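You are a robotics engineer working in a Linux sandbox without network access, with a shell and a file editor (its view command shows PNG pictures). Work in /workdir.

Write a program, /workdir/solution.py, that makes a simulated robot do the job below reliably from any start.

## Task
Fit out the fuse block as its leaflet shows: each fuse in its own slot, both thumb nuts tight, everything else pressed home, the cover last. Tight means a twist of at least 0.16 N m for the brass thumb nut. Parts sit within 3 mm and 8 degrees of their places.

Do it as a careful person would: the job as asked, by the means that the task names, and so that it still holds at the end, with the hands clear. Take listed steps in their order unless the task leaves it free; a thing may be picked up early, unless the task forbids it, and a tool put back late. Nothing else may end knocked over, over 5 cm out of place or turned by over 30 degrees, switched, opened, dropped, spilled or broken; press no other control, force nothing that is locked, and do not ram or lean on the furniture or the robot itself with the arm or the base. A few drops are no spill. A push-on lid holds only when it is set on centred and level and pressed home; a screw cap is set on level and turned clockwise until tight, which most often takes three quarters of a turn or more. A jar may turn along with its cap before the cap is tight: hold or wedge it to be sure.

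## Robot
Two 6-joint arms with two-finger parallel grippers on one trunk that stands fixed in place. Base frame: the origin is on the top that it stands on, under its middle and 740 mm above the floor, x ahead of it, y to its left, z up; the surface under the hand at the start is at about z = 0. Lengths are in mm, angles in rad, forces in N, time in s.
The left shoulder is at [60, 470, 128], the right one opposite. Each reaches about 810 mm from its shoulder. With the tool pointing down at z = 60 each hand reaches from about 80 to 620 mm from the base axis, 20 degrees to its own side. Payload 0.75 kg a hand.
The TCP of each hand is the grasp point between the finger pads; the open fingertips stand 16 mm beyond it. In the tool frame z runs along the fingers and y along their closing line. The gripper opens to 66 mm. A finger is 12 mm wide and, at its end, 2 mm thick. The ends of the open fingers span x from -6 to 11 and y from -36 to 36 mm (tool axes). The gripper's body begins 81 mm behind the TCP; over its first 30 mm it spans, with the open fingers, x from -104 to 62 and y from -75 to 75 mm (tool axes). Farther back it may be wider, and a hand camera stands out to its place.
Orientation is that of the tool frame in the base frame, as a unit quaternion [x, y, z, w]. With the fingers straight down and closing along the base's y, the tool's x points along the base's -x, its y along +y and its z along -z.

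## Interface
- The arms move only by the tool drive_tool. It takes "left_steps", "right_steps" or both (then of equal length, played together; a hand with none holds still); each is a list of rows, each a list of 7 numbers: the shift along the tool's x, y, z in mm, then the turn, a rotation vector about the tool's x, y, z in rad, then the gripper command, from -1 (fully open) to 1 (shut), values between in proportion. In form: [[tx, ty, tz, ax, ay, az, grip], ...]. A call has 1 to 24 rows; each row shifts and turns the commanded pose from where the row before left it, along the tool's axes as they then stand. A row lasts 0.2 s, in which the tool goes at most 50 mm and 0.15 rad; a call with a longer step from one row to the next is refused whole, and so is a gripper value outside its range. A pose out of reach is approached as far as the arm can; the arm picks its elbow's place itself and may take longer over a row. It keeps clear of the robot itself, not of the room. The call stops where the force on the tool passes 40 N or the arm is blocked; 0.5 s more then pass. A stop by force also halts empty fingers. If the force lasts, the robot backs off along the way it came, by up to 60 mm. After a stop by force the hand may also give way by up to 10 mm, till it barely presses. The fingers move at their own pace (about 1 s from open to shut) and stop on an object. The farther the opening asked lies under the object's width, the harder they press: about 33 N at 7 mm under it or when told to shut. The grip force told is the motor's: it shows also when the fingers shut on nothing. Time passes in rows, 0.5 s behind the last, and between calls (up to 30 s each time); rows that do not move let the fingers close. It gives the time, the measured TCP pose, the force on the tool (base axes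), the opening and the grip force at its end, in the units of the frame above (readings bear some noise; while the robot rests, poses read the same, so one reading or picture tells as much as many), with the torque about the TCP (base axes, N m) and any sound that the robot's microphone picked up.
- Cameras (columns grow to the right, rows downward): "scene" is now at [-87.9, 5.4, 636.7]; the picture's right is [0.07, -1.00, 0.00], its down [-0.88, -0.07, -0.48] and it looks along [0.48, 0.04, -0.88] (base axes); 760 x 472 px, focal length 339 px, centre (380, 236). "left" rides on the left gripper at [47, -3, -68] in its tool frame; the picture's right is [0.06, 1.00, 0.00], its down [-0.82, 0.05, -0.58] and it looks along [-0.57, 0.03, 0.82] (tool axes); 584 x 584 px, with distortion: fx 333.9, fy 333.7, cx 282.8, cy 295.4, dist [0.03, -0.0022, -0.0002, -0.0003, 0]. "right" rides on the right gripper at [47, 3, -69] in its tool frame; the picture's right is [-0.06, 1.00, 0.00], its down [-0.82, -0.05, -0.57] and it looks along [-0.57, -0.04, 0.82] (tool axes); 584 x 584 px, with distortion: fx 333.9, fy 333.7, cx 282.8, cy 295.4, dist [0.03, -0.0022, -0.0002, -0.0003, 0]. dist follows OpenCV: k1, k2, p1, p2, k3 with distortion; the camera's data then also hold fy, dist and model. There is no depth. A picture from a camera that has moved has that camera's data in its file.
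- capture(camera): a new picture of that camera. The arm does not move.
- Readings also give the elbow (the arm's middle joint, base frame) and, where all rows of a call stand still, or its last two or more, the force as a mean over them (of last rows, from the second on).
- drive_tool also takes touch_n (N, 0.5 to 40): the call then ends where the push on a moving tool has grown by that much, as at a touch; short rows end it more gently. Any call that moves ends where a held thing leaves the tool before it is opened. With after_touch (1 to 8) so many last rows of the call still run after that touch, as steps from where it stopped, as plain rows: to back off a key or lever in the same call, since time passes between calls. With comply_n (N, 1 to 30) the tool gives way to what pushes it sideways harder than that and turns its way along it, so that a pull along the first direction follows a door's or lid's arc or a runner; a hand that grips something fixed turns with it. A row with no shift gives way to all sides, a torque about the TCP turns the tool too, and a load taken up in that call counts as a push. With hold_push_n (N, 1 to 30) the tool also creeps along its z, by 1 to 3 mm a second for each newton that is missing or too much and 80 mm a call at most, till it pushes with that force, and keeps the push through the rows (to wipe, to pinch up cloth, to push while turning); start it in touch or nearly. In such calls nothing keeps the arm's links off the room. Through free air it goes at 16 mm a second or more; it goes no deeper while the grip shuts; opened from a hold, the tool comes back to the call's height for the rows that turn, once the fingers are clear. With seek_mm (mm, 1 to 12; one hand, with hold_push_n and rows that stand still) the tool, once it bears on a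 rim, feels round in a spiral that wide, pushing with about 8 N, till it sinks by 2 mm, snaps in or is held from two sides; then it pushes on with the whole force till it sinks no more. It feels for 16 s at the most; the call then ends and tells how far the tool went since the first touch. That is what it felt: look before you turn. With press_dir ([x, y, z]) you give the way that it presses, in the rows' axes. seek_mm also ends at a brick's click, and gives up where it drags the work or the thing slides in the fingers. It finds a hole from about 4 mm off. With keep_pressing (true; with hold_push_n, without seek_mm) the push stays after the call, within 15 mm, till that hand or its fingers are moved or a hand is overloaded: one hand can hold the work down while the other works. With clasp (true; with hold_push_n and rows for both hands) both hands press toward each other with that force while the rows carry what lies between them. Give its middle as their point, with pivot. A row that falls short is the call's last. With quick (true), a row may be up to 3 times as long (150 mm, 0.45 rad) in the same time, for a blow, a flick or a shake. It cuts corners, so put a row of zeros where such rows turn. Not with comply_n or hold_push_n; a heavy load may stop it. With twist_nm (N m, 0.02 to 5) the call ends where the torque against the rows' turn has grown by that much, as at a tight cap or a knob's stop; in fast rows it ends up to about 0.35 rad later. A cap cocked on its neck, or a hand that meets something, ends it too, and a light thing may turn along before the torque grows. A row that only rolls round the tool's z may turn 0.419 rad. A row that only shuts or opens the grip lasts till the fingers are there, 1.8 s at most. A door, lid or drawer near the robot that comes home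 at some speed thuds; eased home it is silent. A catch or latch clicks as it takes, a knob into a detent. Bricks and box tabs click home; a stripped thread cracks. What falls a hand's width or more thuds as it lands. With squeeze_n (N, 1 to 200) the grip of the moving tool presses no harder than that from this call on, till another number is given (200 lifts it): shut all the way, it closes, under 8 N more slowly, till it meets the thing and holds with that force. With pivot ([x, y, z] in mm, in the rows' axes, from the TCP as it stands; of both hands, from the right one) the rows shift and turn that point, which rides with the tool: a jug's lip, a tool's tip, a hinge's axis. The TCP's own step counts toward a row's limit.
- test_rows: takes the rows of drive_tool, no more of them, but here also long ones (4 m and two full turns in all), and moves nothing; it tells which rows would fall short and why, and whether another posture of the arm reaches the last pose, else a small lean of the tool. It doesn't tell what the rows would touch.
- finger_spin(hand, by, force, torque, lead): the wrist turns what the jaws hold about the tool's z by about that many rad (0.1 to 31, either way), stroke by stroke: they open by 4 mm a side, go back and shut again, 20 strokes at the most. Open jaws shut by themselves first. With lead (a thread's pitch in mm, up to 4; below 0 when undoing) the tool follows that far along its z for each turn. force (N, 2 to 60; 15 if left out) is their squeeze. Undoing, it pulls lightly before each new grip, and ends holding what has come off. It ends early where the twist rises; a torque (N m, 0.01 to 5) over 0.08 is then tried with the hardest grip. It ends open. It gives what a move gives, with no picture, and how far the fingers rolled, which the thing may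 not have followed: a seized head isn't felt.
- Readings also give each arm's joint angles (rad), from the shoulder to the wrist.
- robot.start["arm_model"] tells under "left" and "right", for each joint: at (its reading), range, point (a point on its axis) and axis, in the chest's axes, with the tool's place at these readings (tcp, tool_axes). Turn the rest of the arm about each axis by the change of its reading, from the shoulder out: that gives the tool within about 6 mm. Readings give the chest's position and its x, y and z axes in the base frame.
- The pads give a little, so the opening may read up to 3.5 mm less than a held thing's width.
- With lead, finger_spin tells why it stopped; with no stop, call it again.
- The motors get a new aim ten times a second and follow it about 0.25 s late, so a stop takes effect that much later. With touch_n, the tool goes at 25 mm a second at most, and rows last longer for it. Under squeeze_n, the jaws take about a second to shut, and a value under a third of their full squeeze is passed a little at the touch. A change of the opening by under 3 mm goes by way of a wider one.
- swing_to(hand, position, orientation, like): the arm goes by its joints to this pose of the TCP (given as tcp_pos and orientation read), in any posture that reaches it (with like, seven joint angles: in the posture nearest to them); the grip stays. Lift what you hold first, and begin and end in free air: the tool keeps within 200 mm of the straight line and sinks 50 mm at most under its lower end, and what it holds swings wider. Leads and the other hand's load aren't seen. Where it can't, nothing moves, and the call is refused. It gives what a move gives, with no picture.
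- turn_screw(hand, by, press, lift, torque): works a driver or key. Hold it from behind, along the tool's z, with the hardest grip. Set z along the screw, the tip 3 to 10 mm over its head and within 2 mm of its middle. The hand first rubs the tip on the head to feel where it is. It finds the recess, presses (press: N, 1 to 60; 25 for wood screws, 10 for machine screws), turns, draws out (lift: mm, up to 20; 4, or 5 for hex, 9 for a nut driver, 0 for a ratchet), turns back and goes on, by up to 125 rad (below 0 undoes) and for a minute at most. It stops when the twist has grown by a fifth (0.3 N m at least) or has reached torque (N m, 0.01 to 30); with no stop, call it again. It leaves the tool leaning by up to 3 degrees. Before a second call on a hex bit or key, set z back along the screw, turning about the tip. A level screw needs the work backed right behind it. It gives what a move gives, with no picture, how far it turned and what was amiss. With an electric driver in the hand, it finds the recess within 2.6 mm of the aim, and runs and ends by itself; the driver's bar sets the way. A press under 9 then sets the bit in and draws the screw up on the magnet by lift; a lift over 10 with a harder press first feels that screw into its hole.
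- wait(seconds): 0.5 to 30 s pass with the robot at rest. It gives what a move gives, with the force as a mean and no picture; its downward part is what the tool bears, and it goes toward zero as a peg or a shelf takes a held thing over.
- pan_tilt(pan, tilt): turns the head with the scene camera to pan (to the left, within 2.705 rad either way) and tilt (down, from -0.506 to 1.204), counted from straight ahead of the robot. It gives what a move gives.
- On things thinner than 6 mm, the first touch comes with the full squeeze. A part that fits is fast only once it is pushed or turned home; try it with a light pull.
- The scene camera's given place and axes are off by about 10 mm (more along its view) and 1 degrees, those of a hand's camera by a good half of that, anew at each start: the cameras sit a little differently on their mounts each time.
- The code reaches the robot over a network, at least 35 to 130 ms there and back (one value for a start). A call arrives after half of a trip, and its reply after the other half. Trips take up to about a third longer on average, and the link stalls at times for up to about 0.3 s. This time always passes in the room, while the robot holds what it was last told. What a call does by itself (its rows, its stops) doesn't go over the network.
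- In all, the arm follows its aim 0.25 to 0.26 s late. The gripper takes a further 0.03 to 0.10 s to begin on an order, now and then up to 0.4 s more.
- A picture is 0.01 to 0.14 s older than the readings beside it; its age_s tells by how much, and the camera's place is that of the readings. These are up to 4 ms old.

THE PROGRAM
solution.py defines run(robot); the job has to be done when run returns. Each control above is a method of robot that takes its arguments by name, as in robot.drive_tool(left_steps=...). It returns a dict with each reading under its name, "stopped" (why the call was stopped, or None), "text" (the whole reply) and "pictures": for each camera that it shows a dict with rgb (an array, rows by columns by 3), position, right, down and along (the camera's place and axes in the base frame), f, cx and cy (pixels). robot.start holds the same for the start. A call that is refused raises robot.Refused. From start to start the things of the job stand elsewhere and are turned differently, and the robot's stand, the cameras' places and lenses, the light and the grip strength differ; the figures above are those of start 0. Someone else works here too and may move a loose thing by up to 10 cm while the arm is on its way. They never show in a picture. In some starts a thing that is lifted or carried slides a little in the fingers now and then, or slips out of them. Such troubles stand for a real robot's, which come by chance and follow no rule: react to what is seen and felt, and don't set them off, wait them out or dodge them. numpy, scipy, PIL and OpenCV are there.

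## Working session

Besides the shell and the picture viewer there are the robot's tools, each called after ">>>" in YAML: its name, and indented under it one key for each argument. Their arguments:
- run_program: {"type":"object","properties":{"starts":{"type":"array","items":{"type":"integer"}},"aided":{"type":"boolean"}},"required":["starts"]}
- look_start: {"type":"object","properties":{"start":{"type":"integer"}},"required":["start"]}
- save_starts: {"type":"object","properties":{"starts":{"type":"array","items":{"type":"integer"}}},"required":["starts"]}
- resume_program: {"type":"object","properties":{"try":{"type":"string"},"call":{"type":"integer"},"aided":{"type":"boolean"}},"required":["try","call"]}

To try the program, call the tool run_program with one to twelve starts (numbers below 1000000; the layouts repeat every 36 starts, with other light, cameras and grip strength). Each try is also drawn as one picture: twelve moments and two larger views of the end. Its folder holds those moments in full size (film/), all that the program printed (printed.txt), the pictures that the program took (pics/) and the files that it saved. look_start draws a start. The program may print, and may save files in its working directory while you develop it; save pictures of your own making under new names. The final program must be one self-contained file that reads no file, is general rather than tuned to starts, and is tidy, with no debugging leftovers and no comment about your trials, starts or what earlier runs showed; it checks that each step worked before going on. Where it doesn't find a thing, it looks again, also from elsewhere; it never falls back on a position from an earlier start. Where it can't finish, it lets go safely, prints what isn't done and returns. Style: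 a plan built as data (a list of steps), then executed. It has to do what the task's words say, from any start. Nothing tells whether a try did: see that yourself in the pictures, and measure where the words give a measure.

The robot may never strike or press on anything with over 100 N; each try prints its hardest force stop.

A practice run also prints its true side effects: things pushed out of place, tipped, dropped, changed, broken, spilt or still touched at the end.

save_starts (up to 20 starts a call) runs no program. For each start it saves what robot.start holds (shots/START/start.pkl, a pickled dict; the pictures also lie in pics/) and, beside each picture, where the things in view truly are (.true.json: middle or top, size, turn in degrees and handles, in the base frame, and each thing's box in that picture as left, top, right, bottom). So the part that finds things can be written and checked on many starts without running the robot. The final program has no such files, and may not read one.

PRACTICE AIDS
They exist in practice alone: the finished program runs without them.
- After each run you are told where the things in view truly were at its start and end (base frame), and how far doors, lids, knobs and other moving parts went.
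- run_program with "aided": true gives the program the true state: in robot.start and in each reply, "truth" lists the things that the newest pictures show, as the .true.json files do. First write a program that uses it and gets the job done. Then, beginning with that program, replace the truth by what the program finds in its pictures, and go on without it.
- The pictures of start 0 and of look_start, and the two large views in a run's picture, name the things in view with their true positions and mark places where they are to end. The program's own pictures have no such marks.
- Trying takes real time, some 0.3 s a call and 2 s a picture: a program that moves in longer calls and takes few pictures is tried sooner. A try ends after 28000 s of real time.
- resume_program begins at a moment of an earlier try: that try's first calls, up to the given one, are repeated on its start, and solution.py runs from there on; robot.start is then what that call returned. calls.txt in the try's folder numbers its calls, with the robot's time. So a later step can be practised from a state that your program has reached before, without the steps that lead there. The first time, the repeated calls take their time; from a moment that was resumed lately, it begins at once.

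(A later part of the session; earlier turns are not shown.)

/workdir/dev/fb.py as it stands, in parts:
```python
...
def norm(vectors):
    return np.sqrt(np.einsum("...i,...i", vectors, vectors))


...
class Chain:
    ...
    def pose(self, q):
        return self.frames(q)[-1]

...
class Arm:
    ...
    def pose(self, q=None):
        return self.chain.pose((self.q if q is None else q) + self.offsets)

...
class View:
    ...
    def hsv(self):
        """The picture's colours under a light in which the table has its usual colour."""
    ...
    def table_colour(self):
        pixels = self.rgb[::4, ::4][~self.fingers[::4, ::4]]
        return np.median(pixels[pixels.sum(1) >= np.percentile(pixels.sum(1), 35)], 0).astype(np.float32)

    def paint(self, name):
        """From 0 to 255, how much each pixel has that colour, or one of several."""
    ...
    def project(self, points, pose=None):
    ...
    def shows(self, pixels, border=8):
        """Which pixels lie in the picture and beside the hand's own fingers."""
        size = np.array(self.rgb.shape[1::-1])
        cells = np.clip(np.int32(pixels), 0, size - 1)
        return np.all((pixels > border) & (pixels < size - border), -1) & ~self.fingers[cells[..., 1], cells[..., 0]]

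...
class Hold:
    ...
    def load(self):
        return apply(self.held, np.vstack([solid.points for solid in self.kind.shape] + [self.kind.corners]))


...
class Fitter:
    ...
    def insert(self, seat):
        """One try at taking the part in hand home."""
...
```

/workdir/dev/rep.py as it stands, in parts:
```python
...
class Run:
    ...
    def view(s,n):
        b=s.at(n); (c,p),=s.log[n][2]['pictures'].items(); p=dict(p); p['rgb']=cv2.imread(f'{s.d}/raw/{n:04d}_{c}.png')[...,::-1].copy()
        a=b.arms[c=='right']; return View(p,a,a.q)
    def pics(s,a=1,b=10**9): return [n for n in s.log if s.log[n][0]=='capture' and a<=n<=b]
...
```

```bash
cd /workdir; cut -c1-220 runs/027_start7/out.txt | sed -n 1,140p
```

```text
  12   23.2 calibrated left 5 5 True
  23   46.9 calibrated right 5 5 True
  23   46.9 block [244.85 -94.84  40.  ] -0.35
  44   81.2 leaflet [494. -14.   0.]
  44   81.2 rest [272. 206.   0.]
  44   81.2 covers [(array([ 413., -385.]), np.float64(0.52)), (array([585., 504.]), np.float64(0.23)), (array([533., 504.]), np.float64(0.2)), (array([ 299., -228.]), np.float64(0.19)), (array([484., 496.]), np.float64(
  44   81.2 ===== orange fuse at (-24, 30) cpu 38 real 201 MB 292
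  44   81.2 look at orange fuse [204.  24.   8.] 0.7846707
  48  118.2 level orange fuse [210.79  11.96  10.47] 0.71
  48  118.2 plan orange fuse 14 15.388
  48  118.2 pick left [206.61  23.53  25.5 ] z [ 0. -0. -1.] x [-0.34  0.94 -0.  ] 33 1.345 [1.24 0.53 1.5  0.03 1.14 0.08]
  51  129.9 hover left [0.25 0.26 0.  ] 1.196 0.805
  53  133.7 down [-0.46  0.43 -0.51]
  55  135.7 shut [-0.64  0.68  0.48] 17.7 32.4
  56  137.3 put left [267.05 -61.97  43.  ] 0.256
  63  146.6 level orange fuse [266.67 -61.82  42.95] 0.776
  63  146.6 plan orange fuse 64 10.786
  63  146.6 pick left [266.83 -34.51  53.94] z [-0.   -0.71 -0.71] x [-0.   -0.71  0.71] 33 5.353 [1.03 0.44 1.78 1.09 0.44 1.77]
  67  157.8 hover left [0.16 0.16 0.  ] 0.495 0.811
  69  161.3 down [1.49 0.41 0.24]
  71  163.1 shut [-3.31 -1.28  2.1 ] 18.0 32.9
  75  171.8 in hand 0.244 0.688
  75  171.8    truth orange fuse [-1.01 -1.09 -0.14] 1 -90.0
  75  171.8 block here [0.76 0.6  0.16] [-0.02 -0.03  0.23]
  75  171.8 insert left [-0.   -0.71 -0.71] 5.437 [ 1.15  0.36  1.76  0.87  0.4  -1.06]
  76  173.8    over [ 0.94  0.25 11.03] [ 0.01  0.09 -0.27] [1.1, 0.1, 1.0] 18.0 
  77  175.2    6 [ 0.17 -0.77  6.81] [-0.1   0.13 -0.04] [-1.2, 0.1, 2.2] 18.0 
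  78  178.9    seek [-0.34  0.5  -0.6 ] [1.79 0.4  0.31] [0.5, -4.2, -1.3] 18.0 snap
  81  182.5 ===== yellow fuse at (-24, 53) cpu 48 real 286 MB 292
  81  182.5 look at yellow fuse [ 188. -290.    0.] 0.5880586
  87  195.6 level yellow fuse [ 192.43 -307.4     4.95] 0.296
  87  195.6 free [ 197.36 -283.1    13.67] [ 0.95 -0.05 -0.32] 0.387
  87  195.6 look at yellow fuse [ 252. -316.    0.] 0.58061415
  91  205.9 level yellow fuse [ 263.66 -323.19    4.99] 0.289
  91  205.9 free [ 240.9  -319.4     4.97] [-0.95 -0.04  0.32] 0.395
  91  205.9 look at yellow fuse [338.  12.   0.] 0.557852
  96  218.9 level yellow fuse [348.76  10.54   4.1 ] 0.299
  96  218.9 free [338.74  10.5   20.84] [-0.03  0.05 -1.  ] 0.612
  96  218.9 plan yellow fuse 12 28.707
  96  218.9 pick left [342.82  10.88  19.99] z [-0.45 -0.08 -0.89] x [ 0.89  0.08 -0.45] 33 7.345 [ 0.86  0.99  0.73  0.43  1.69 -2.14]
  99  229.4 hover left [-1.26 -0.57 -0.  ] 0.752 0.553
 103  236.0 down [-0.22  0.37  0.93]
 105  237.8 shut [0.42 3.21 2.52] 18.0 33.2
 106  239.4 put left [267.22 -33.98  43.  ] 6.077
 114  254.9 level yellow fuse [266.97 -30.93  42.31] 0.762
 114  254.9 plan yellow fuse 68 13.197
 114  254.9 pick right [266.43 -58.23  53.94] z [ 0.01  0.71 -0.71] x [0.01 0.71 0.71] 33 6.556 [0.93 0.24 2.12 1.32 0.44 1.3 ]
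 118  267.9 hover right [ 0.54 -0.22  0.  ] -0.081 0.727
 121  272.9 down [-0.91 -0.17  0.32]
 123  274.9 shut [-2.45 -0.33  3.15] 18.0 33.2
 127  283.4 in hand -0.874 0.536
 127  283.4    truth yellow fuse [-0.81 -0.18  0.99] 1 90.0
 127  283.4 block here [ 0.12 -0.52  0.77] [-0.26  0.07 -0.05]
 127  283.4 insert right [ 0.    0.71 -0.71] 10.436 [ 1.05  0.1   2.16  1.18  0.39 -1.61]
 130  287.5    over [-1.22  0.01 11.11] [-0.04 -0.23  0.53] [-0.7, -0.9, 0.9] 18.0 
 131  289.1    6 [-0.64 -0.4   7.1 ] [ 0.38  0.03 -0.1 ] [-0.5, 0.4, 2.2] 18.0 
 132  292.6    seek [ 0.6   2.19 -0.91] [ 2.36 -0.43  0.07] [-0.5, -1.7, 0.6] 18.0 snap
 135  296.3 ===== red fuse at (-24, 76) cpu 67 real 404 MB 292
 135  296.3 look at red fuse [ 144. -248.    0.] 0.8434233
 140  303.9 level red fuse [ 151.78 -237.63    4.99] 0.281
 140  303.9 free [ 158.12 -253.63    8.16] [-0.92 -0.38  0.05] 0.398
 140  303.9 look at red fuse [ 112. -168.    0.] 0.86500335
 144  312.8 level red fuse [ 112.39 -182.56    4.46] 0.293
 144  312.8 free [ 125.57 -170.58    9.55] [-0.89  0.46 -0.06] 0.385
 144  312.8 look at red fuse [176. 426.   0.] 0.7191849
 149  326.6 level red fuse [184.62 436.95   2.8 ] 0.699
 149  326.6 plan red fuse 5 26.709
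 149  326.6 pick left [185.79 424.84  16.22] z [-0.44  0.24 -0.87] x [-0.76  0.42  0.5 ] 34 6.466 [ 0.4  -0.01  2.51 -0.02  1.19 -0.02]
 152  336.4 hover left [0.05 0.38 0.  ] 0.145 0.805
 156  342.0 down [ 0.84  0.18 -0.58]
 158  343.9 shut [-3.46  0.41  0.76] 18.4 33.0
 159  345.5 put left [267.05 -61.97  43.  ] 3.954
 166  357.2 level red fuse [268.35 -63.49  44.86] 0.657
 166  357.2 plan red fuse 64 11.393
 166  357.2 pick left [268.32 -36.18  53.94] z [ 0.   -0.71 -0.71] x [ 0.   -0.71  0.71] 33 5.657 [1.04 0.44 1.77 1.09 0.44 1.79]
 170  371.8 hover left [ 0.18 -0.33  0.  ] -0.08 0.735
 173  376.3 down [ 1.   -0.48  0.54]
 175  378.3 shut [-4.36 -1.09  1.54] 17.9 33.5
 176  379.9 SETBACK the red fuse cannot be fitted as it is held
 176  379.9 put left [411. 415.   3.] 4.369
 183  392.6 look at red fuse [425. 415.   0.] 1
 187  397.8 level red fuse [414.54 415.01   3.58] 0.64
 187  397.8 plan red fuse 40 15.22
 187  397.8 pick left [433.24 415.12  17.5 ] z [ 0. -0. -1.] x [-1.   -0.01 -0.  ] 33 0.141 [0.13 0.29 1.94 0.03 0.94 0.2 ]
 190  406.9 hover left [-0.09 -0.14  0.  ] 0.017 0.76
 194  412.6 down [-0.02 -0.23 -0.47]
 196  414.6 shut [0.59 2.91 0.51] 18.0 33.1
 197  416.2 put left [267.05 -61.97  43.  ] 0.69
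 204  426.7 level red fuse [267.99 -62.85  43.84] 0.783
 204  426.7 plan red fuse 64 11.391
 204  426.7 pick left [268.04 -35.54  53.94] z [-0.   -0.71 -0.71] x [-0.   -0.71  0.71] 33 5.654 [1.03 0.44 1.77 1.09 0.44 1.78]
 207  434.0 hover left [0.15 0.2  0.  ] 0.123 0.751
 210  438.6 down [ 0.46 -1.37  0.41]
 212  440.4 shut [-4.46 -3.59  1.02] 17.9 33.1
 213  442.0 SETBACK the red fuse cannot be fitted as it is held
 213  442.0 put left [411. 415.   3.] 4.369
 220  454.6 look at red fuse [425. 415.   0.] 1
 224  459.8 level red fuse [411.77 415.     3.72] 0.65
 224  459.8 plan red fuse 40 15.222
 224  459.8 pick left [430.47 415.26  17.5 ] z [ 0. -0. -1.] x [-1.   -0.01 -0.  ] 33 0.143 [0.13 0.28 1.95 0.03 0.94 0.21]
 227  469.3 hover left [0.16 0.06 0.  ] -0.001 0.734
 231  474.6 down [-0.59 -0.08 -0.29]
 233  476.6 shut [-0.39  1.22  0.58] 17.7 33.0
 234  478.2 put left [267.05 -61.97  43.  ] 0.691
 241  488.6 level red fuse [267.67 -63.13  43.4 ] 0.772
 241  488.6 plan red fuse 64 11.371
 241  488.6 pick left [268.4  -35.83  53.94] z [-0.02 -0.71 -0.71] x [-0.02 -0.71  0.71] 33 5.635 [1.03 0.45 1.76 1.09 0.47 1.76]
 244  495.9 hover left [0.76 0.18 0.  ] 1.337 0.72
 248  501.9 down [-0.29  0.04  0.37]
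 250  503.9 shut [-3.01 -1.83  2.33] 17.7 34.0
 254  512.3 in hand -0.114 0.66
 254  512.3    truth red fuse [-0.33 -1.89  0.77] 1 -90.0
 254  512.3 block here [ 0.92  0.67 -0.26] [ 0.01 -0.03  0.26]
 254  512.3 insert left [-0.   -0.71 -0.71] 5.736 [ 1.1   0.26  1.94  1.07  0.39 -1.3 ]
 256  515.3    over [0.66 0.51 9.02] [-0.06  0.02 -0.29] [-0.1, 1.1, -1.1] 17.7 
 257  516.7    6 [-0.28  0.57  5.87] [ 0.12  0.19 -0.16] [-0.1, 1.0, 3.3] 17.7 
 258  520.1    seek [-0.04  2.21 -0.77] [ 1.85  0.55 -0.06] [0.1, -2.8, 0.8] 17.7 snap
 263  529.3 END cpu 99 real 610
```

```bash
cd /workdir; f=runs/027_start13/out.txt; wc -l $f; grep -c "look at" $f; grep -n STOP $f | cut -c1-170 | head -30; grep "look at" $f | cut -c1-90 | head -40; tail -60 $f | cut -c1-200
```

```text
1117 runs/027_start13/out.txt
704
161: 479 1252.5 STOP stopped in row 10 (left hand): the force on the tool passed its limit at 54 N (the readings are from after the stop); the commande
162: 481 1255.5 STOP stopped in row 9 (left hand): the force on the tool passed its limit at 42 N (the readings are from after the stop); the commanded
163: 483 1258.3 STOP stopped in row 7 (left hand): the force on the tool passed its limit at 48 N (the readings are from after the stop); the commanded
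165: 485 1260.8 STOP stopped in row 6 (left hand): the force on the tool passed its limit at 47 N (the readings are from after the stop); the commanded
166: 487 1263.5 STOP stopped in row 7 (left hand): the force on the tool passed its limit at 49 N (the readings are from after the stop); the commanded
210: 619 1628.0 STOP stopped in row 9 (left hand): the force on the tool passed its limit at 54 N (the readings are from after the stop); the commanded
214: 623 1636.5 STOP stopped in row 5 (left hand): the force on the tool passed its limit at 50 N (the readings are from after the stop); the commanded
286: 834 2222.1 STOP stopped in row 9 (left hand): the force on the tool passed its limit at 47 N (the readings are from after the stop); the commanded
302: 880 2346.1 STOP stopped in row 7 (left hand): the force on the tool passed its limit at 59 N (the readings are from after the stop); the commanded
303: 882 2348.2 STOP stopped in row 4 (left hand): the force on the tool passed its limit at 56 N (the readings are from after the stop); the commanded
304: 884 2351.4 STOP stopped in row 10 (left hand): the force on the tool passed its limit at 40 N (the readings are from after the stop); the commande
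320: 920 2447.1 STOP stopped in row 19 (left hand): the force on the tool passed its limit at 40 N (the readings are from after the stop); the commande
337: 971 2581.9 STOP stopped in row 5 (left hand): the arm was blocked; the commanded pose is now the measured one
338: 973 2584.3 STOP stopped in row 5 (left hand): the arm was blocked (hand on something outside); the commanded pose is now the measured one
366:1079 2864.1 STOP stopped in row 4 (left hand): the force on the tool passed its limit at 59 N (the readings are from after the stop); the commanded
367:1081 2866.3 STOP stopped in row 4 (left hand): the force on the tool passed its limit at 54 N (the readings are from after the stop); the commanded
432:1272 3346.7 STOP stopped in row 4 (left hand): the force on the tool passed its limit at 53 N (the readings are from after the stop); the commanded
436:1274 3350.5 STOP stopped in row 3 (left hand): the force on the tool passed its limit at 61 N (the readings are from after the stop); the commanded
562:1620 4284.4 STOP stopped in row 3 (left hand): the force on the tool passed its limit at 46 N (the readings are from after the stop); the commanded
654:1881 5019.1 STOP stopped in row 12 (left hand): the force on the tool passed its limit at 44 N (the readings are from after the stop); the commande
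655:1885 5027.6 STOP stopped in row 22 (left hand): the force on the tool passed its limit at 45 N (the readings are from after the stop); the commande
657:1887 5031.9 STOP stopped in row 4 (left hand): the force on the tool passed its limit at 53 N (the readings are from after the stop); the commanded
658:1889 5033.8 STOP stopped in row 3 (left hand): the force on the tool passed its limit at 46 N (the readings are from after the stop); the commanded
664:1899 5057.7 STOP stopped in row 7 (left hand): the arm was blocked (hand on something outside); the commanded pose is now the measured one
665:1901 5059.9 STOP stopped in row 5 (left hand): the arm was blocked (hand on something outside); the commanded pose is now the measured one
734:2062 5498.0 STOP stopped in row 11 (left hand): the arm was blocked (hand on something outside); the commanded pose is now the measured one
812:2272 6088.6 STOP stopped in row 13 (left hand): the arm was blocked (hand on something outside); the commanded pose is now the measured one
820:2286 6124.1 STOP stopped in row 3 (left hand): the force on the tool passed its limit at 46 N (the readings are from after the stop); the commanded
824:2288 6127.7 STOP stopped in row 3 (left hand): the force on the tool passed its limit at 46 N (the readings are from after the stop); the commanded
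977:2751 7378.5 STOP stopped in row 15 (left hand): the arm was blocked (hand on something outside); the commanded pose is now the measured one
  44   78.8 look at white fuse [284. 602.   0.] 0.3817059
  48  115.6 look at white fuse [-38. 614.   0.] 0.36562988
  54  131.8 look at white fuse [584. 604.   0.] 0.3195784
  58  140.9 look at white fuse [362. 414.   0.] 0.31437063
  62  150.1 look at white fuse [ 296. -284.    0.] 0.30565676
  67  163.5 look at white fuse [ 358. -166.    8.] 0.41743916
  71  176.8 look at white fuse [684. 606.   0.] 0.30323958
  76  189.8 look at white fuse [626. 680.   0.] 0.5193082
  80  199.5 look at white fuse [548. 658.   0.] 0.38335648
  84  208.7 look at white fuse [438. 616.   0.] 0.38437906
  88  218.0 look at white fuse [564. 750.   0.] 0.36785418
  92  228.7 look at white fuse [490. 716.   0.] 0.5127698
  96  238.7 look at white fuse [388. 658.   0.] 0.45329577
 100  248.7 look at white fuse [448. 826.   0.] 0.42028198
 104  258.4 look at white fuse [378. 932.   0.] 0.4370519
 108  268.7 look at white fuse [310. 830.   0.] 0.55401677
 112  281.7 look at white fuse [206. 926.   0.] 0.52782327
 116  293.6 look at white fuse [274. 984.   0.] 0.6858235
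 120  304.5 look at white fuse [276. 786.   0.] 0.53182733
 124  315.7 look at white fuse [172. 884.   0.] 0.5485543
 128  326.7 look at white fuse [140. 764.   0.] 0.5049412
 132  337.0 look at white fuse [ 22. 738.   0.] 0.544222
 136  347.4 look at white fuse [118. 712.   0.] 0.51615804
 140  357.1 look at white fuse [  2. 682.   0.] 0.5111236
 144  366.3 look at white fuse [516. 976.   0.] 0.49914613
 149  381.6 look at white fuse [456. 886.   0.] 0.5000833
 153  392.8 look at white fuse [ 394. 1032.    0.] 0.49100187
 157  404.3 look at white fuse [200. 656.   0.] 0.48857725
 161  413.7 look at white fuse [ 326. 1018.    0.] 0.48536158
 165  423.3 look at white fuse [ 206. 1132.    0.] 0.52109665
 169  436.0 look at white fuse [ 122. 1106.    0.] 0.4962935
 173  446.0 look at white fuse [ 228. 1024.    0.] 0.4839656
 177  454.6 look at white fuse [282. 946.   0.] 0.67872006
 181  465.2 look at white fuse [230. 838.   0.] 0.54490936
 185  476.6 look at white fuse [194. 948.   0.] 0.51498973
 189  488.2 look at white fuse [ 162. 1018.    0.] 0.5108972
 193  499.7 look at white fuse [140. 896.   0.] 0.52782327
 197  510.9 look at white fuse [116. 776.   0.] 0.53990567
 201  521.1 look at white fuse [300. 892.   0.] 0.52604955
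 205  530.8 look at white fuse [242. 788.   0.] 0.52878773
3002 8059.1 look at white fuse [ 392. -332.    0.] 0.33483312
3006 8070.2 look at white fuse [ 484. -284.    0.] 0.31572306
3010 8081.2 look at white fuse [ 408. -414.    0.] 0.2474711
3014 8089.3 look at white fuse [ 346. -350.    0.] 0.37279233
3018 8101.5 look at white fuse [ 430. -238.    0.] 0.36168396
3023 8116.0 look at white fuse [ 328. -172.    8.] 0.17564821
3027 8126.3 level white fuse [ 316.82 -157.9    18.49] 0.342
3027 8126.3 free [ 316.72 -158.72   19.33] [-0.04  1.   -0.06] 0.37
3027 8126.3 look at white fuse [240. -94.  14.] 0.153334
3031 8136.3 level white fuse [230.83 -86.19  14.74] 0.274
3031 8136.3 free [233.57 -75.02   7.56] [-0.02 -0.07  1.  ] 0.588
3031 8136.3 plan white fuse 8 8.232
3031 8136.3 pick right [222.46 -76.95  33.79] z [ 0.32  0.05 -0.95] x [0.93 0.2  0.32] 33 7.519 [ 1.3   0.32  1.87 -0.35  0.87 -1.78]
3034 8144.3 hover right [-2.64 -1.45  0.  ] -4.589 0.283
3037 8149.2 down [-2.02  0.1  -1.5 ]
3039 8151.1 shut [ 5.23  0.15 -1.63] 17.5 33.1
3042 8156.7 in hand -0.121 0.188
3042 8156.7    truth white fuse [ 0.91 -0.88 -0.47] 4 96.0
3042 8156.7 block here [ 0.37 -0.38 -0.33] [-0.14 -0.01 -0.03]
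3042 8156.7 insert right [ 0.   -0.26 -0.97] 0.716 [ 1.11  0.53  1.3  -0.06  1.54 -0.43]
3045 8160.6    over [-0.27 -0.84 11.74] [0.11 0.1  0.07] [1.9, 1.9, 0.2] 17.5 
3046 8162.2    6 [-1.91 -1.21  6.76] [-0.13  0.2   0.07] [0.1, -0.3, 4.7] 17.5 
3048 8180.1    seek [-1.02 -7.96  0.45] [ 0.99 -0.67 -2.35] [-0.4, -0.1, 3.6] 17.7 
3049 8181.0    press [-0.94 -8.29 -0.47] [ 1.1  -0.19 -2.77] [-0.1, -5.0, 21.5] 17.8 
3050 8182.0    press [-0.9  -8.46 -1.39] [ 1.15 -0.08 -2.99] [-1.8, -7.3, 34.4] 17.8 
3053 8185.1 in hand 7.205 0.193
3053 8185.1    truth white fuse [0.66 1.61 1.68] 63 90.0
3053 8185.1 block here [ 0.38 -0.37 -0.39] [-0.07 -0.06 -0.05]
3053 8185.1 insert right [ 0.   -0.26 -0.97] 0.716 [ 1.11  0.55  1.3  -0.06  1.54 -0.41]
3054 8186.6    over [-0.41  0.69 11.94] [ 0.15 -0.02  0.13] [1.1, 1.3, 0.8] 17.8 
3055 8188.1    6 [-0.1   0.35  4.77] [ 0.01 -0.03  0.23] [-0.7, -0.4, 1.2] 17.8 
3057 8206.5    seek [-4.4  -0.53 -0.89] [ 0.69 -0.55 -1.58] [-1.0, -0.5, 0.5] 17.7 
3058 8207.5    press [-4.23  0.03 -1.39] [ 1.21 -0.05 -2.02] [-0.3, -3.5, 23.3] 17.7 
3059 8208.4    press [-4.06  0.1  -1.35] [ 1.31  0.04 -2.3 ] [-0.2, -5.3, 33.6] 17.7 
3062 8211.8 in hand 7.108 0.185
3062 8211.8    truth white fuse [0.8  1.83 1.44] 71 91.0
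3062 8211.8 block here [ 0.31 -0.4  -0.33] [-0.08 -0.24 -0.08]
3062 8211.8 insert right [ 0.   -0.26 -0.97] 0.716 [ 1.11  0.54  1.3  -0.06  1.54 -0.41]
3063 8213.5    over [ 0.37  0.55 11.44] [ 0.23 -0.15 -0.1 ] [-0.5, 1.0, 0.9] 17.7 
3064 8215.0    6 [0.26 0.21 5.95] [ 0.12 -0.09  0.01] [0.0, 0.9, 0.6] 17.7 
3066 8233.3    seek [ 1.94 -0.15 -0.76] [-0.38  0.06 -0.32] [0.4, -0.3, -1.1] 17.7 
3067 8234.3    press [ 1.85  0.1  -0.99] [-0.05  0.49 -0.83] [-1.5, -5.4, 24.2] 17.7 
3068 8235.2    press [ 1.77  0.26 -1.03] [ 0.23  0.88 -1.22] [-2.3, -6.5, 34.2] 17.7 
3069 8237.5 SETBACK the white fuse does not go home
3069 8237.5 put right [316.3   14.49  43.  ] 9.012
3076 8249.0 look at white fuse [316.34   0.49  40.  ] 1
3081 8260.0 level white fuse [314.14  18.57  43.74] 0.665
3081 8260.0 plan white fuse 61 13.463
3081 8260.0 pick right [315.81  -4.15  58.39] z [-0.05  0.71 -0.71] x [ 0.05 -0.71 -0.71] 33 6.963 [ 0.86  0.43  1.78  1.12  0.6  -1.57]
3085 8275.1 hover right [0.3  0.25 0.  ] -0.265 0.521
3087 8278.6 down [-0.44  0.23  0.36]
3089 8280.5 shut [2.79 0.68 2.91] 17.7 32.6
3093 8290.2 in hand 4.453 0.422
3093 8290.2    truth white fuse [0.33 2.39 1.4 ] 1 -90.0
3093 8290.2 block here [ 0.53 -0.81 -0.33] [-0.03 -0.3  -0.22]
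3093 8290.2 insert right [-0.    0.71 -0.71] 6.502 [0.8  0.09 2.2  1.25 0.55 1.41]
3094 8292.3    over [ 0.29 -0.44 11.16] [-0.2   0.34  0.21] [-0.3, 0.7, 1.2] 17.7 
3095 8293.6    6 [-1.17 -1.    8.34] [-0.51  0.32  0.06] [-1.8, -1.1, 4.7] 17.7 
3096 8297.0    seek [-0.37 -3.49  1.48] [-2.67  0.76 -0.04] [0.0, 1.3, 1.1] 17.7 snap
3102 8307.9 END cpu 2741 real 9567
```

```bash
cd /workdir; f=runs/027_start13/out.txt; grep -B2 STOP $f | grep "look at" | cut -c1-80; cat dev/f2.py | head -30; python3 - <<'E'
import sys; sys.path.insert(0,'/workdir/dev')
import json,glob
for k in (0,13):
    f=sorted(glob.glob(f'/workdir/shots/{k}/pics/*scene*.true.json'))[0]
    d=json.load(open(f)); 
    for t in (d if isinstance(d,list) else d.get('things')): print(k,{a:b for a,b in t.items() if a not in('box',)})
E
```

```text
 474 1235.5 look at white fuse [472. 934.   0.] 0.4431328
 478 1247.8 look at white fuse [400. 914.   0.] 0.49521062
 483 1258.3 look at white fuse [ 302. 1060.    0.] 0.43143025
 614 1608.4 look at white fuse [304. 854.   0.] 0.40389696
 618 1621.0 look at white fuse [416. 992.   0.] 0.4472925
 622 1632.4 look at white fuse [364. 874.   0.] 0.40381345
 829 2206.1 look at white fuse [534. 894.   0.] 0.45246226
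 833 2217.6 look at white fuse [322. 730.   0.] 0.34913924
 879 2339.4 look at white fuse [446. 720.   0.] 0.34226954
 919 2439.2 look at white fuse [498. 764.   0.] 0.307482
 970 2576.7 look at white fuse [  56. 1008.    0.] 0.29977965
1074 2848.1 look at white fuse [394. 858.   0.] 0.28430596
1078 2857.8 look at white fuse [606. 862.   0.] 0.28302014
1265 3329.3 look at white fuse [422. 714.   0.] 0.39130214
1269 3339.4 look at white fuse [712. 608.   0.] 0.31238505
1272 3346.7 look at white fuse [736. 606.   0.] 0.33499345
1619 4279.2 look at white fuse [228. 816.   0.] 0.47802353
1876 5004.9 look at white fuse [476. 802.   0.] 0.44213274
1880 5014.0 look at white fuse [386. 864.   0.] 0.4397467
1885 5027.6 look at white fuse [504. 938.   0.] 0.38788745
1898 5052.5 look at white fuse [  80. 1016.    0.] 0.36679077
2057 5479.1 look at white fuse [376. 938.   0.] 0.4467088
2061 5491.2 look at white fuse [514. 828.   0.] 0.44942918
2271 6081.1 look at white fuse [510. 918.   0.] 0.3114425
2283 6114.6 look at white fuse [714. 606.   0.] 0.3066022
2286 6124.1 look at white fuse [736. 606.   0.] 0.3453013
2746 7364.9 look at white fuse [   4. 1082.    0.] 0.36954722
2750 7372.9 look at white fuse [680. 656.   0.] 0.17653956
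from e3 import *
P=pickle.load(open('places.pkl','rb'))
allp=[]
for k in range(36):
    B,F=P[k]; ts=things(k); rest=[t for t in ts if t['name']=='fuse rest']; lf=[t for t in ts if t['name']=='leaflet']
    for t in ts:
        if t['name'] not in KIND or t['name']=='clear cover': continue
        c=np.array(t['centre'],float); allp.append((t['name'],c,k))
        pb=apply(inv(B),c); pf=apply(inv(F),c)
        db=np.hypot(max(abs(pb[0])-71,0),max(abs(pb[1])-129,0))
        dr=np.hypot(max(abs(c[0]-rest[0]['centre'][0])-62,0),max(abs(c[1]-rest[0]['centre'][1])-112,0)) if rest else 999
        dl=np.hypot(max(-pf[0],0),max(abs(pf[1])-210,0))
        odd='fuse' in t['name'] and 'strip' not in t['name'] and (abs(c[2]-3)>0.6 or t['tilt']!=90)
        if odd or min(db,dr)<18 or dl<30: print(k,t['name'],c,'tilt',t['tilt'],'yaw',t['yaw'],'blk',pb[:2].round(),'db %.0f dr %.0f dl %.0f'%(db,dr,dl),'ODD'*int(odd))
im=np.full((800,1400,3),255,np.uint8)
for n,c,k in allp:
    col=(0,0,0) if 'relay' in n else (128,128,128) if 'flash' in n else (255,0,0) if 'boot' in n else (200,150,0) if 'nut' in n else (160,0,200) if 'strip' in n else (0,150,255)
    cv2.circle(im,(int(700-c[1]),int(650-c[0])),4,col,-1)
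cv2.circle(im,(700,650),50,(0,0,0),1)
for y in(-470,470): cv2.circle(im,(700-y,590),103,(0,0,0),1)
cv2.imwrite('/workdir/view/a.png',im[...,::-1])
a=np.array([c for n,c,k in allp]); print(a.min(0),a.max(0), np.sort(np.hypot(a[:,0],a[:,1]))[:10], np.sort(np.hypot(a[:,0]-60,abs(a[:,1])-470))[[0,1,2,3,-4,-3,-2,-1]])
0 {'name': 'main fuse strip', 'centre': [224.0, -387.0, 7.0], 'size': [18.0, 76.0, 14.0], 'yaw': 156.0, 'tilt': 0, 'foot_top_z': [0.0, 14.0]}
0 {'name': 'orange fuse', 'centre': [356.0, 230.0, 3.0], 'size': [6.0, 19.0, 20.0], 'yaw': 151.0, 'tilt': 90, 'foot_top_z': [0.0, 6.0]}
0 {'name': 'red fuse', 'centre': [162.0, 361.0, 3.0], 'size': [6.0, 19.0, 20.0], 'yaw': -107.0, 'tilt': 90, 'foot_top_z': [0.0, 6.0]}
0 {'name': 'blue fuse', 'centre': [213.0, 140.0, 8.0], 'size': [6.0, 19.0, 20.0], 'yaw': -90.0, 'tilt': 90, 'foot_top_z': [0.0, 16.0]}
0 {'name': 'yellow fuse', 'centre': [333.0, 156.0, 3.0], 'size': [6.0, 19.0, 20.0], 'yaw': 33.0, 'tilt': 90, 'foot_top_z': [0.0, 6.0]}
0 {'name': 'white fuse', 'centre': [105.0, -23.0, 3.0], 'size': [6.0, 19.0, 20.0], 'yaw': -91.0, 'tilt': 90, 'foot_top_z': [0.0, 6.0]}
0 {'name': 'green fuse', 'centre': [273.0, 469.0, 3.0], 'size': [6.0, 19.0, 20.0], 'yaw': 39.0, 'tilt': 90, 'foot_top_z': [0.0, 6.0]}
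0 {'name': 'black relay', 'centre': [128.0, 239.0, 18.0], 'size': [28.0, 28.0, 36.0], 'yaw': 149.0, 'tilt': 0, 'foot_top_z': [0.0, 37.0]}
0 {'name': 'black relay', 'centre': [126.0, 151.0, 18.0], 'size': [28.0, 28.0, 36.0], 'yaw': -24.0, 'tilt': 0, 'foot_top_z': [0.0, 37.0]}
0 {'name': 'silver flasher can', 'centre': [334.0, 73.0, 22.0], 'size': [30.0, 30.0, 45.0], 'yaw': 156.0, 'tilt': 0, 'foot_top_z': [0.0, 45.0]}
0 {'name': 'brass thumb nut', 'centre': [63.0, -55.0, 7.0], 'size': [24.0, 24.0, 13.0], 'yaw': 157.0, 'tilt': 0, 'foot_top_z': [0.0, 13.0]}
0 {'name': 'red stud boot', 'centre': [286.0, -296.0, 7.0], 'size': [15.0, 15.0, 15.0], 'yaw': 138.0, 'tilt': 0, 'foot_top_z': [0.0, 15.0]}
0 {'name': 'brass thumb nut', 'centre': [201.0, -244.0, 7.0], 'size': [24.0, 24.0, 13.0], 'yaw': -157.0, 'tilt': 0, 'foot_top_z': [0.0, 13.0]}
0 {'name': 'red stud boot', 'centre': [203.0, -182.0, 7.0], 'size': [15.0, 15.0, 15.0], 'yaw': -49.0, 'tilt': 0, 'foot_top_z': [0.0, 15.0]}
0 {'name': 'clear cover', 'centre': [391.0, -120.0, 48.0], 'size': [197.0, 117.0, 95.0], 'yaw': 78.0, 'tilt': 0, 'foot_top_z': [0.0, 95.0]}
0 {'name': 'fuse rest', 'centre': [270.0, 305.0, 7.0], 'size': [224.0, 124.0, 14.0], 'yaw': -90.0, 'tilt': 0, 'foot_top_z': [0.0, 14.0]}
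13 {'name': 'main fuse strip', 'centre': [124.0, -345.0, 7.0], 'size': [18.0, 76.0, 14.0], 'yaw': -55.0, 'tilt': 0, 'foot_top_z': [0.0, 14.0]}
13 {'name': 'orange fuse', 'centre': [101.0, 320.0, 3.0], 'size': [6.0, 19.0, 20.0], 'yaw': -63.0, 'tilt': 90, 'foot_top_z': [0.0, 6.0]}
13 {'name': 'red fuse', 'centre': [362.0, 408.0, 3.0], 'size': [6.0, 19.0, 20.0], 'yaw': -105.0, 'tilt': 90, 'foot_top_z': [0.0, 6.0]}
13 {'name': 'blue fuse', 'centre': [472.0, 156.0, 3.0], 'size': [6.0, 19.0, 20.0], 'yaw': 151.0, 'tilt': 90, 'foot_top_z': [0.0, 6.0]}
13 {'name': 'yellow fuse', 'centre': [165.0, 296.0, 3.0], 'size': [6.0, 19.0, 20.0], 'yaw': 52.0, 'tilt': 90, 'foot_top_z': [0.0, 6.0]}
13 {'name': 'white fuse', 'centre': [233.0, -73.0, 18.0], 'size': [6.0, 19.0, 20.0], 'yaw': -168.0, 'tilt': 0, 'foot_top_z': [8.0, 28.0]}
13 {'name': 'green fuse', 'centre': [478.0, 324.0, 3.0], 'size': [6.0, 19.0, 20.0], 'yaw': 89.0, 'tilt': 90, 'foot_top_z': [0.0, 6.0]}
13 {'name': 'black relay', 'centre': [53.0, 185.0, 18.0], 'size': [28.0, 28.0, 36.0], 'yaw': 135.0, 'tilt': 0, 'foot_top_z': [0.0, 37.0]}
13 {'name': 'black relay', 'centre': [377.0, 44.0, 18.0], 'size': [28.0, 28.0, 36.0], 'yaw': 45.0, 'tilt': 0, 'foot_top_z': [0.0, 37.0]}
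13 {'name': 'silver flasher can', 'centre': [294.0, 96.0, 22.0], 'size': [30.0, 30.0, 45.0], 'yaw': 59.0, 'tilt': 0, 'foot_top_z': [0.0, 45.0]}
13 {'name': 'brass thumb nut', 'centre': [471.0, -5.0, 7.0], 'size': [24.0, 24.0, 13.0], 'yaw': 175.0, 'tilt': 0, 'foot_top_z': [0.0, 13.0]}
13 {'name': 'red stud boot', 'centre': [224.0, -244.0, 7.0], 'size': [15.0, 15.0, 15.0], 'yaw': -146.0, 'tilt': 0, 'foot_top_z': [0.0, 15.0]}
13 {'name': 'brass thumb nut', 'centre': [101.0, -86.0, 7.0], 'size': [24.0, 24.0, 13.0], 'yaw': 165.0, 'tilt': 0, 'foot_top_z': [0.0, 13.0]}
13 {'name': 'clear cover', 'centre': [383.0, -357.0, 48.0], 'size': [197.0, 117.0, 95.0], 'yaw': 140.0, 'tilt': 0, 'foot_top_z': [0.0, 95.0]}
13 {'name': 'fuse rest', 'centre': [320.0, 255.0, 7.0], 'size': [224.0, 124.0, 14.0], 'yaw': -90.0, 'tilt': 0, 'foot_top_z': [0.0, 14.0]}
13 {'name': 'leaflet', 'centre': [622.0, 82.0, 133.0], 'size': [420.0, 193.0, 265.0], 'yaw': -87.0, 'tilt': 0, 'foot_top_z': [0.0, 265.0]}
```

```bash
cd /workdir; ls shots | wc -l; ls shots/13/pics; python3 -c "
import cv2,glob,numpy as np
ims=[cv2.imread(glob.glob(f'/workdir/shots/{k}/pics/*scene.png')[0]) for k in (0,13,24,30)]
cv2.imwrite('/workdir/view/a.png',np.vstack([np.hstack(ims[:2]),np.hstack(ims[2:])]))"
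```

```text
36
000_left.json
000_left.png
000_left.true.json
000_right.json
000_right.png
000_right.true.json
000_scene.json
000_scene.png
000_scene.true.json
```

View /workdir/view/a.png

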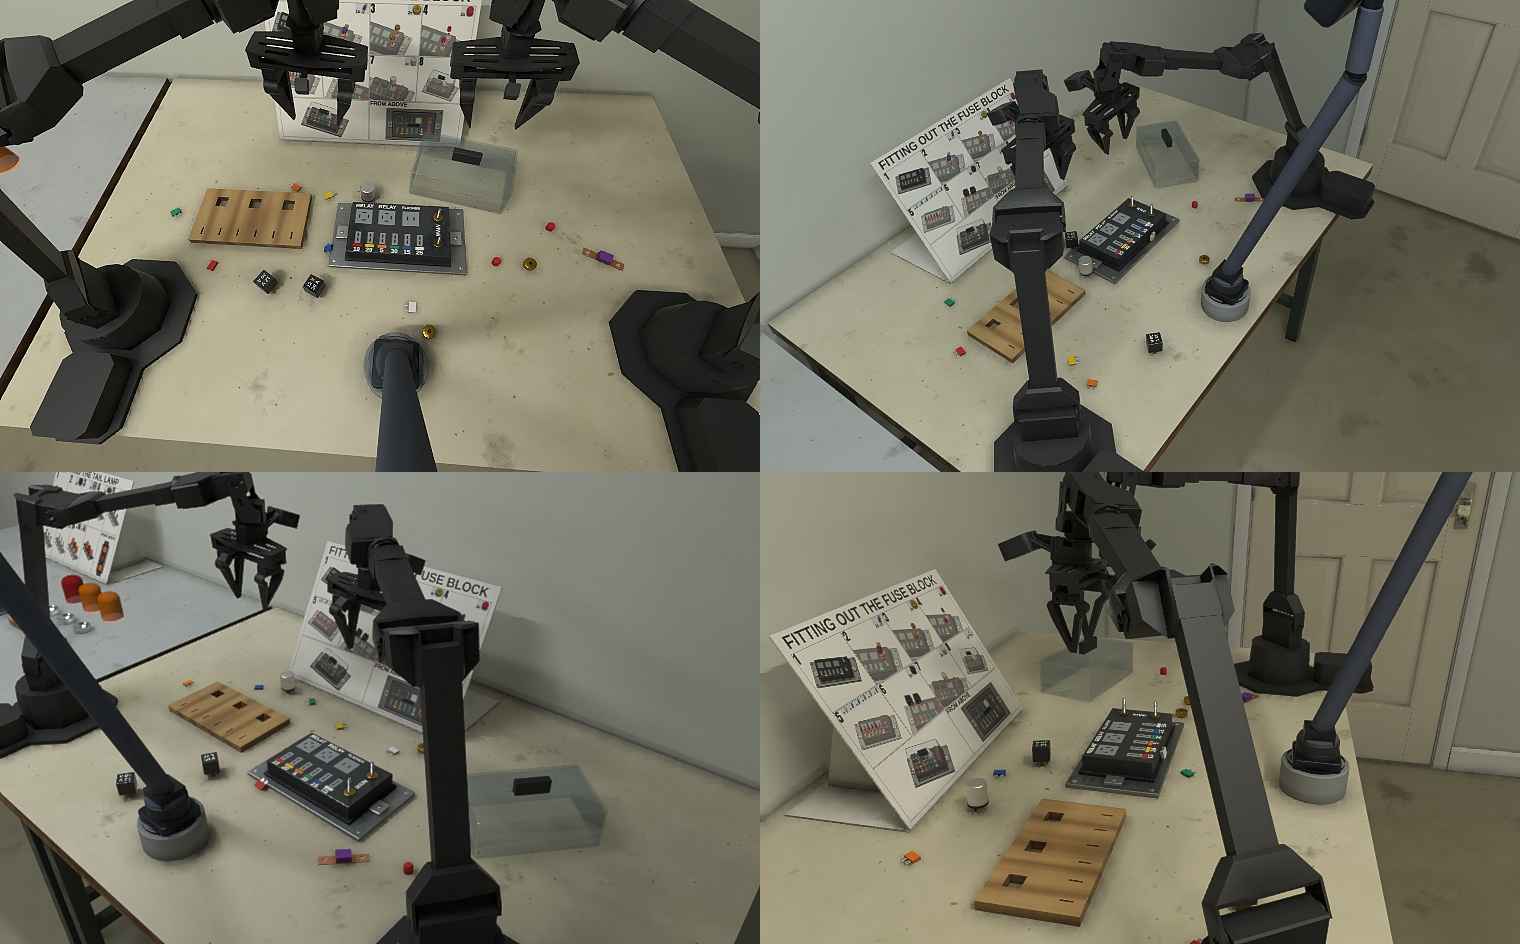

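```bash
cd /workdir/dev; cat off.py | head -50; cat d1.py | head -60; cat > g1.py <<'E'
from rep import *
r=Run('027_start13')
ns=r.pics(24,44)+r.pics(3027,3034)
p=np.array([233.5,-75,20])
ims=[]
for n in ns:
    v=r.view(n); px=v.project(p)
    if not v.shows(px): continue
    v.arm.table_colour=v.table_colour() if v.arm.table_colour is None else v.arm.table_colour
    x,y=px.astype(int); s=int(40*334/norm(v.pose[:3,3]-p))
    def cut(im): return cv2.resize(cv2.getRectSubPix(im,(2*s,2*s),(float(x),float(y))),(240,240),interpolation=cv2.INTER_CUBIC)[::-1,::-1]
    ims.append(np.vstack([cut(v.rgb),cv2.cvtColor(cut(v.paint('white')),cv2.COLOR_GRAY2RGB)])); print(n,v.pose[:3,3].round(),v.hsv[y,x])
cv2.imwrite('/workdir/view/a.png',np.hstack(ims)[...,::-1])
E
python3 g1.py
```

```text
import lib, pickle, glob
from fb import *
class _R: pass
def last(k=-1): return sorted(glob.glob('/workdir/runs/*'))[k]
def load(d):
    log=lib.read_log(d)
    r=_R(); r.start=log[0][3]
    arms={h:Arm(r,h) for h in ('left','right')}
    c=pickle.load(open(d+'/cal.pkl','rb'))
    for h,a in arms.items(): a.offsets,a.mount,a.given_mount=c['arms'][h]
    V={}
    for n,cam,p,rr in lib.load_pics(d):
        if n==0 or cam=='scene': continue
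        for a in arms.values(): a.read(rr)
        a=arms[cam]; V[n]=View(p,a,a.q); V[n].truth=rr.get('truth'); V[n].tools={h:b.pose() for h,b in arms.items()}
    for h,a in arms.items():
        a.table_colour=c.get('table',{}).get(h)
    return V,c['block'],arms
def wbox(x,y,z0,z1,cx=0,cy=0):
    c=np.array([[cx+a*x/2,cy+b*y/2,z] for z in (z0,z1) for a,b in ((1,1),(1,-1),(-1,-1),(-1,1))])
    return [c[[0,1,2,3,0]],c[[4,5,6,7,4]]]+[c[[i,i+4]] for i in range(4)]
def ring(r,z,cx=0,cy=0):
    t=np.linspace(0,2*PI,40); return [np.c_[cx+r*np.cos(t),cy+r*np.sin(t),z+0*t]]
def print_lines():
    return sum([wbox(l,w,0,0,x,y)[:1] for x,y,l,w,_ in block_print()],[])
def crop(v, centre, half, zoom, items=(), cam=None, gam=.6):
    """upright crop about a 3D point with wireframes: items = (pose, lines, colour)"""
    c=v.project(np.array(centre,float),cam); n=int(2*half*zoom)
    M=np.array([[-zoom,0,n/2+zoom*c[0]],[0,-zoom,n/2+zoom*c[1]]])
    im=cv2.warpAffine(v.rgb,M,(n,n),flags=cv2.INTER_CUBIC); im=np.uint8((im/255.)**gam*255)
    for pose,lines,col in items:
        for l in lines:
            p=v.project(apply(pose,l),cam)@M[:,:2].T+M[:,2]
            cv2.polylines(im,[np.int32(p*8)],False,col,1,cv2.LINE_AA,3)
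    return im
def grid(im, u0, v0, res, step=10):
    im=im.copy()
    for k in range(-400,400,step):
        j=int((k-u0)/res); i=int((v0-k)/res)
        if 0<=j<im.shape[1]: im[::4,j]=(255,0,0); cv2.putText(im,str(k),(j+1,10),0,.35,(255,255,0))
        if 0<=i<im.shape[0]: im[i,::4]=(255,0,0); cv2.putText(im,str(k),(0,i-1),0,.35,(255,255,0))
    return im
def plane(v, cam, o, eu, ev, u0, u1, v0, v1, res, step=10, gam=.6):
    us=np.arange(u0,u1,res); vs=np.arange(v1,v0,-res)
    X=np.array(o)+us[None,:,None]*np.array(eu)+vs[:,None,None]*np.array(ev)
    im=cv2.remap(v.rgb,*np.moveaxis(v.project(X,cam).astype(np.float32),-1,0),cv2.INTER_CUBIC)
    return grid(np.uint8((im/255.)**gam*255),u0,v1,res,step)
RED=(255,0,0); GRN=(0,255,0)
def show(v, solids, pose, half=60, zoom=4, gam=.7, text='', centre=None, screens=()):
    c3=apply(pose,np.mean([s.corners.mean(0) for s in solids],0)) if centre is None else centre
from off import *
import time, sys
KIND={'clear cover':COVER,'main fuse strip':STRIP,'brass thumb nut':NUT,'red stud boot':BOOT,'black relay':RELAY,'silver flasher can':FLASHER,**{k.name:k for k in FUSES}}
if __name__=='__main__':
 for s,V,B,arms,idx,T in dataset():
    t0=time.time()
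    vs=[V[c] for c,k,t in idx if k=='survey']
    tr={}
    for t in T: tr.setdefault(t['name'],[]).append(np.array(t['centre']))
    def rep(name,c,n=1):
        o=name.split()[0 if name.endswith('fuse') else -1][:6]+':'
        ts=tr.get(name,[]); k=0
        for sc,p in c:
            d=min([norm(p[:2,3]-t[:2]) for t in ts],default=999)
            o+=f' {sc:.2f}'+('*' if d<16 else '')
            k+=d<16
            if k>=len(ts) and d>=16: break
        return o+(' MISS' if k<len(ts) else '')
    B=shift(z=-2)@B
    th=robot_things()+block_things(B)
    ch=Chart(vs,Relief(th),(-60,-640),(700,640)); X=ch.points
    lf=ch.peaks('paper',(12,LEAFLET_WIDTH,6),(X[...,0]>B[0,3]+90)&(X[...,0]<600),np.arange(-6,7,1.5)*DEG,2)
    rs=ch.peaks('wood',REST_SIZE,1,count=1)[0]
    print(s,'leaflet',np.round([l[0] for l in lf],2),lf[0][1][:2,3]-tr['leaflet'][0][:2],round(heading(lf[0][1])/DEG),'rest',round(rs[0],2),rs[1][:2,3]-tr['fuse rest'][0][:2])
    th+=leaflet_things(lf[0][1]@shift(-10))+[cuboid(*REST_SIZE,rs[1])]
    ch=Chart(vs,Relief(th),(-60,-640),(700,640))
    ok=(ch.points[...,2]<15)&(np.minimum(*[norm(ch.points[...,:2]-[60,y]) for y in (-470,470)])<700)
    print('  ',' | '.join(rep(n,ch.peaks(k.paint,k.patch,ok,np.arange(12)*PI/12 if k is COVER else (0,))) for n,k in KIND.items()),round(time.time()-t0))
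25 [193. -57. 363.] [45.51  0.09  0.49]
27 [ 397. -132.  362.] [50.8   0.03  0.79]
31 [ 404. -389.  358.] [172.42   0.01   0.46]
3029 [205. -78. 164.] [45.55  0.09  0.77]
3031 [ 244. -165.  145.] [46.22  0.08  0.82]
3034 [248. -78. 145.] [46.86  0.1   0.34]
```

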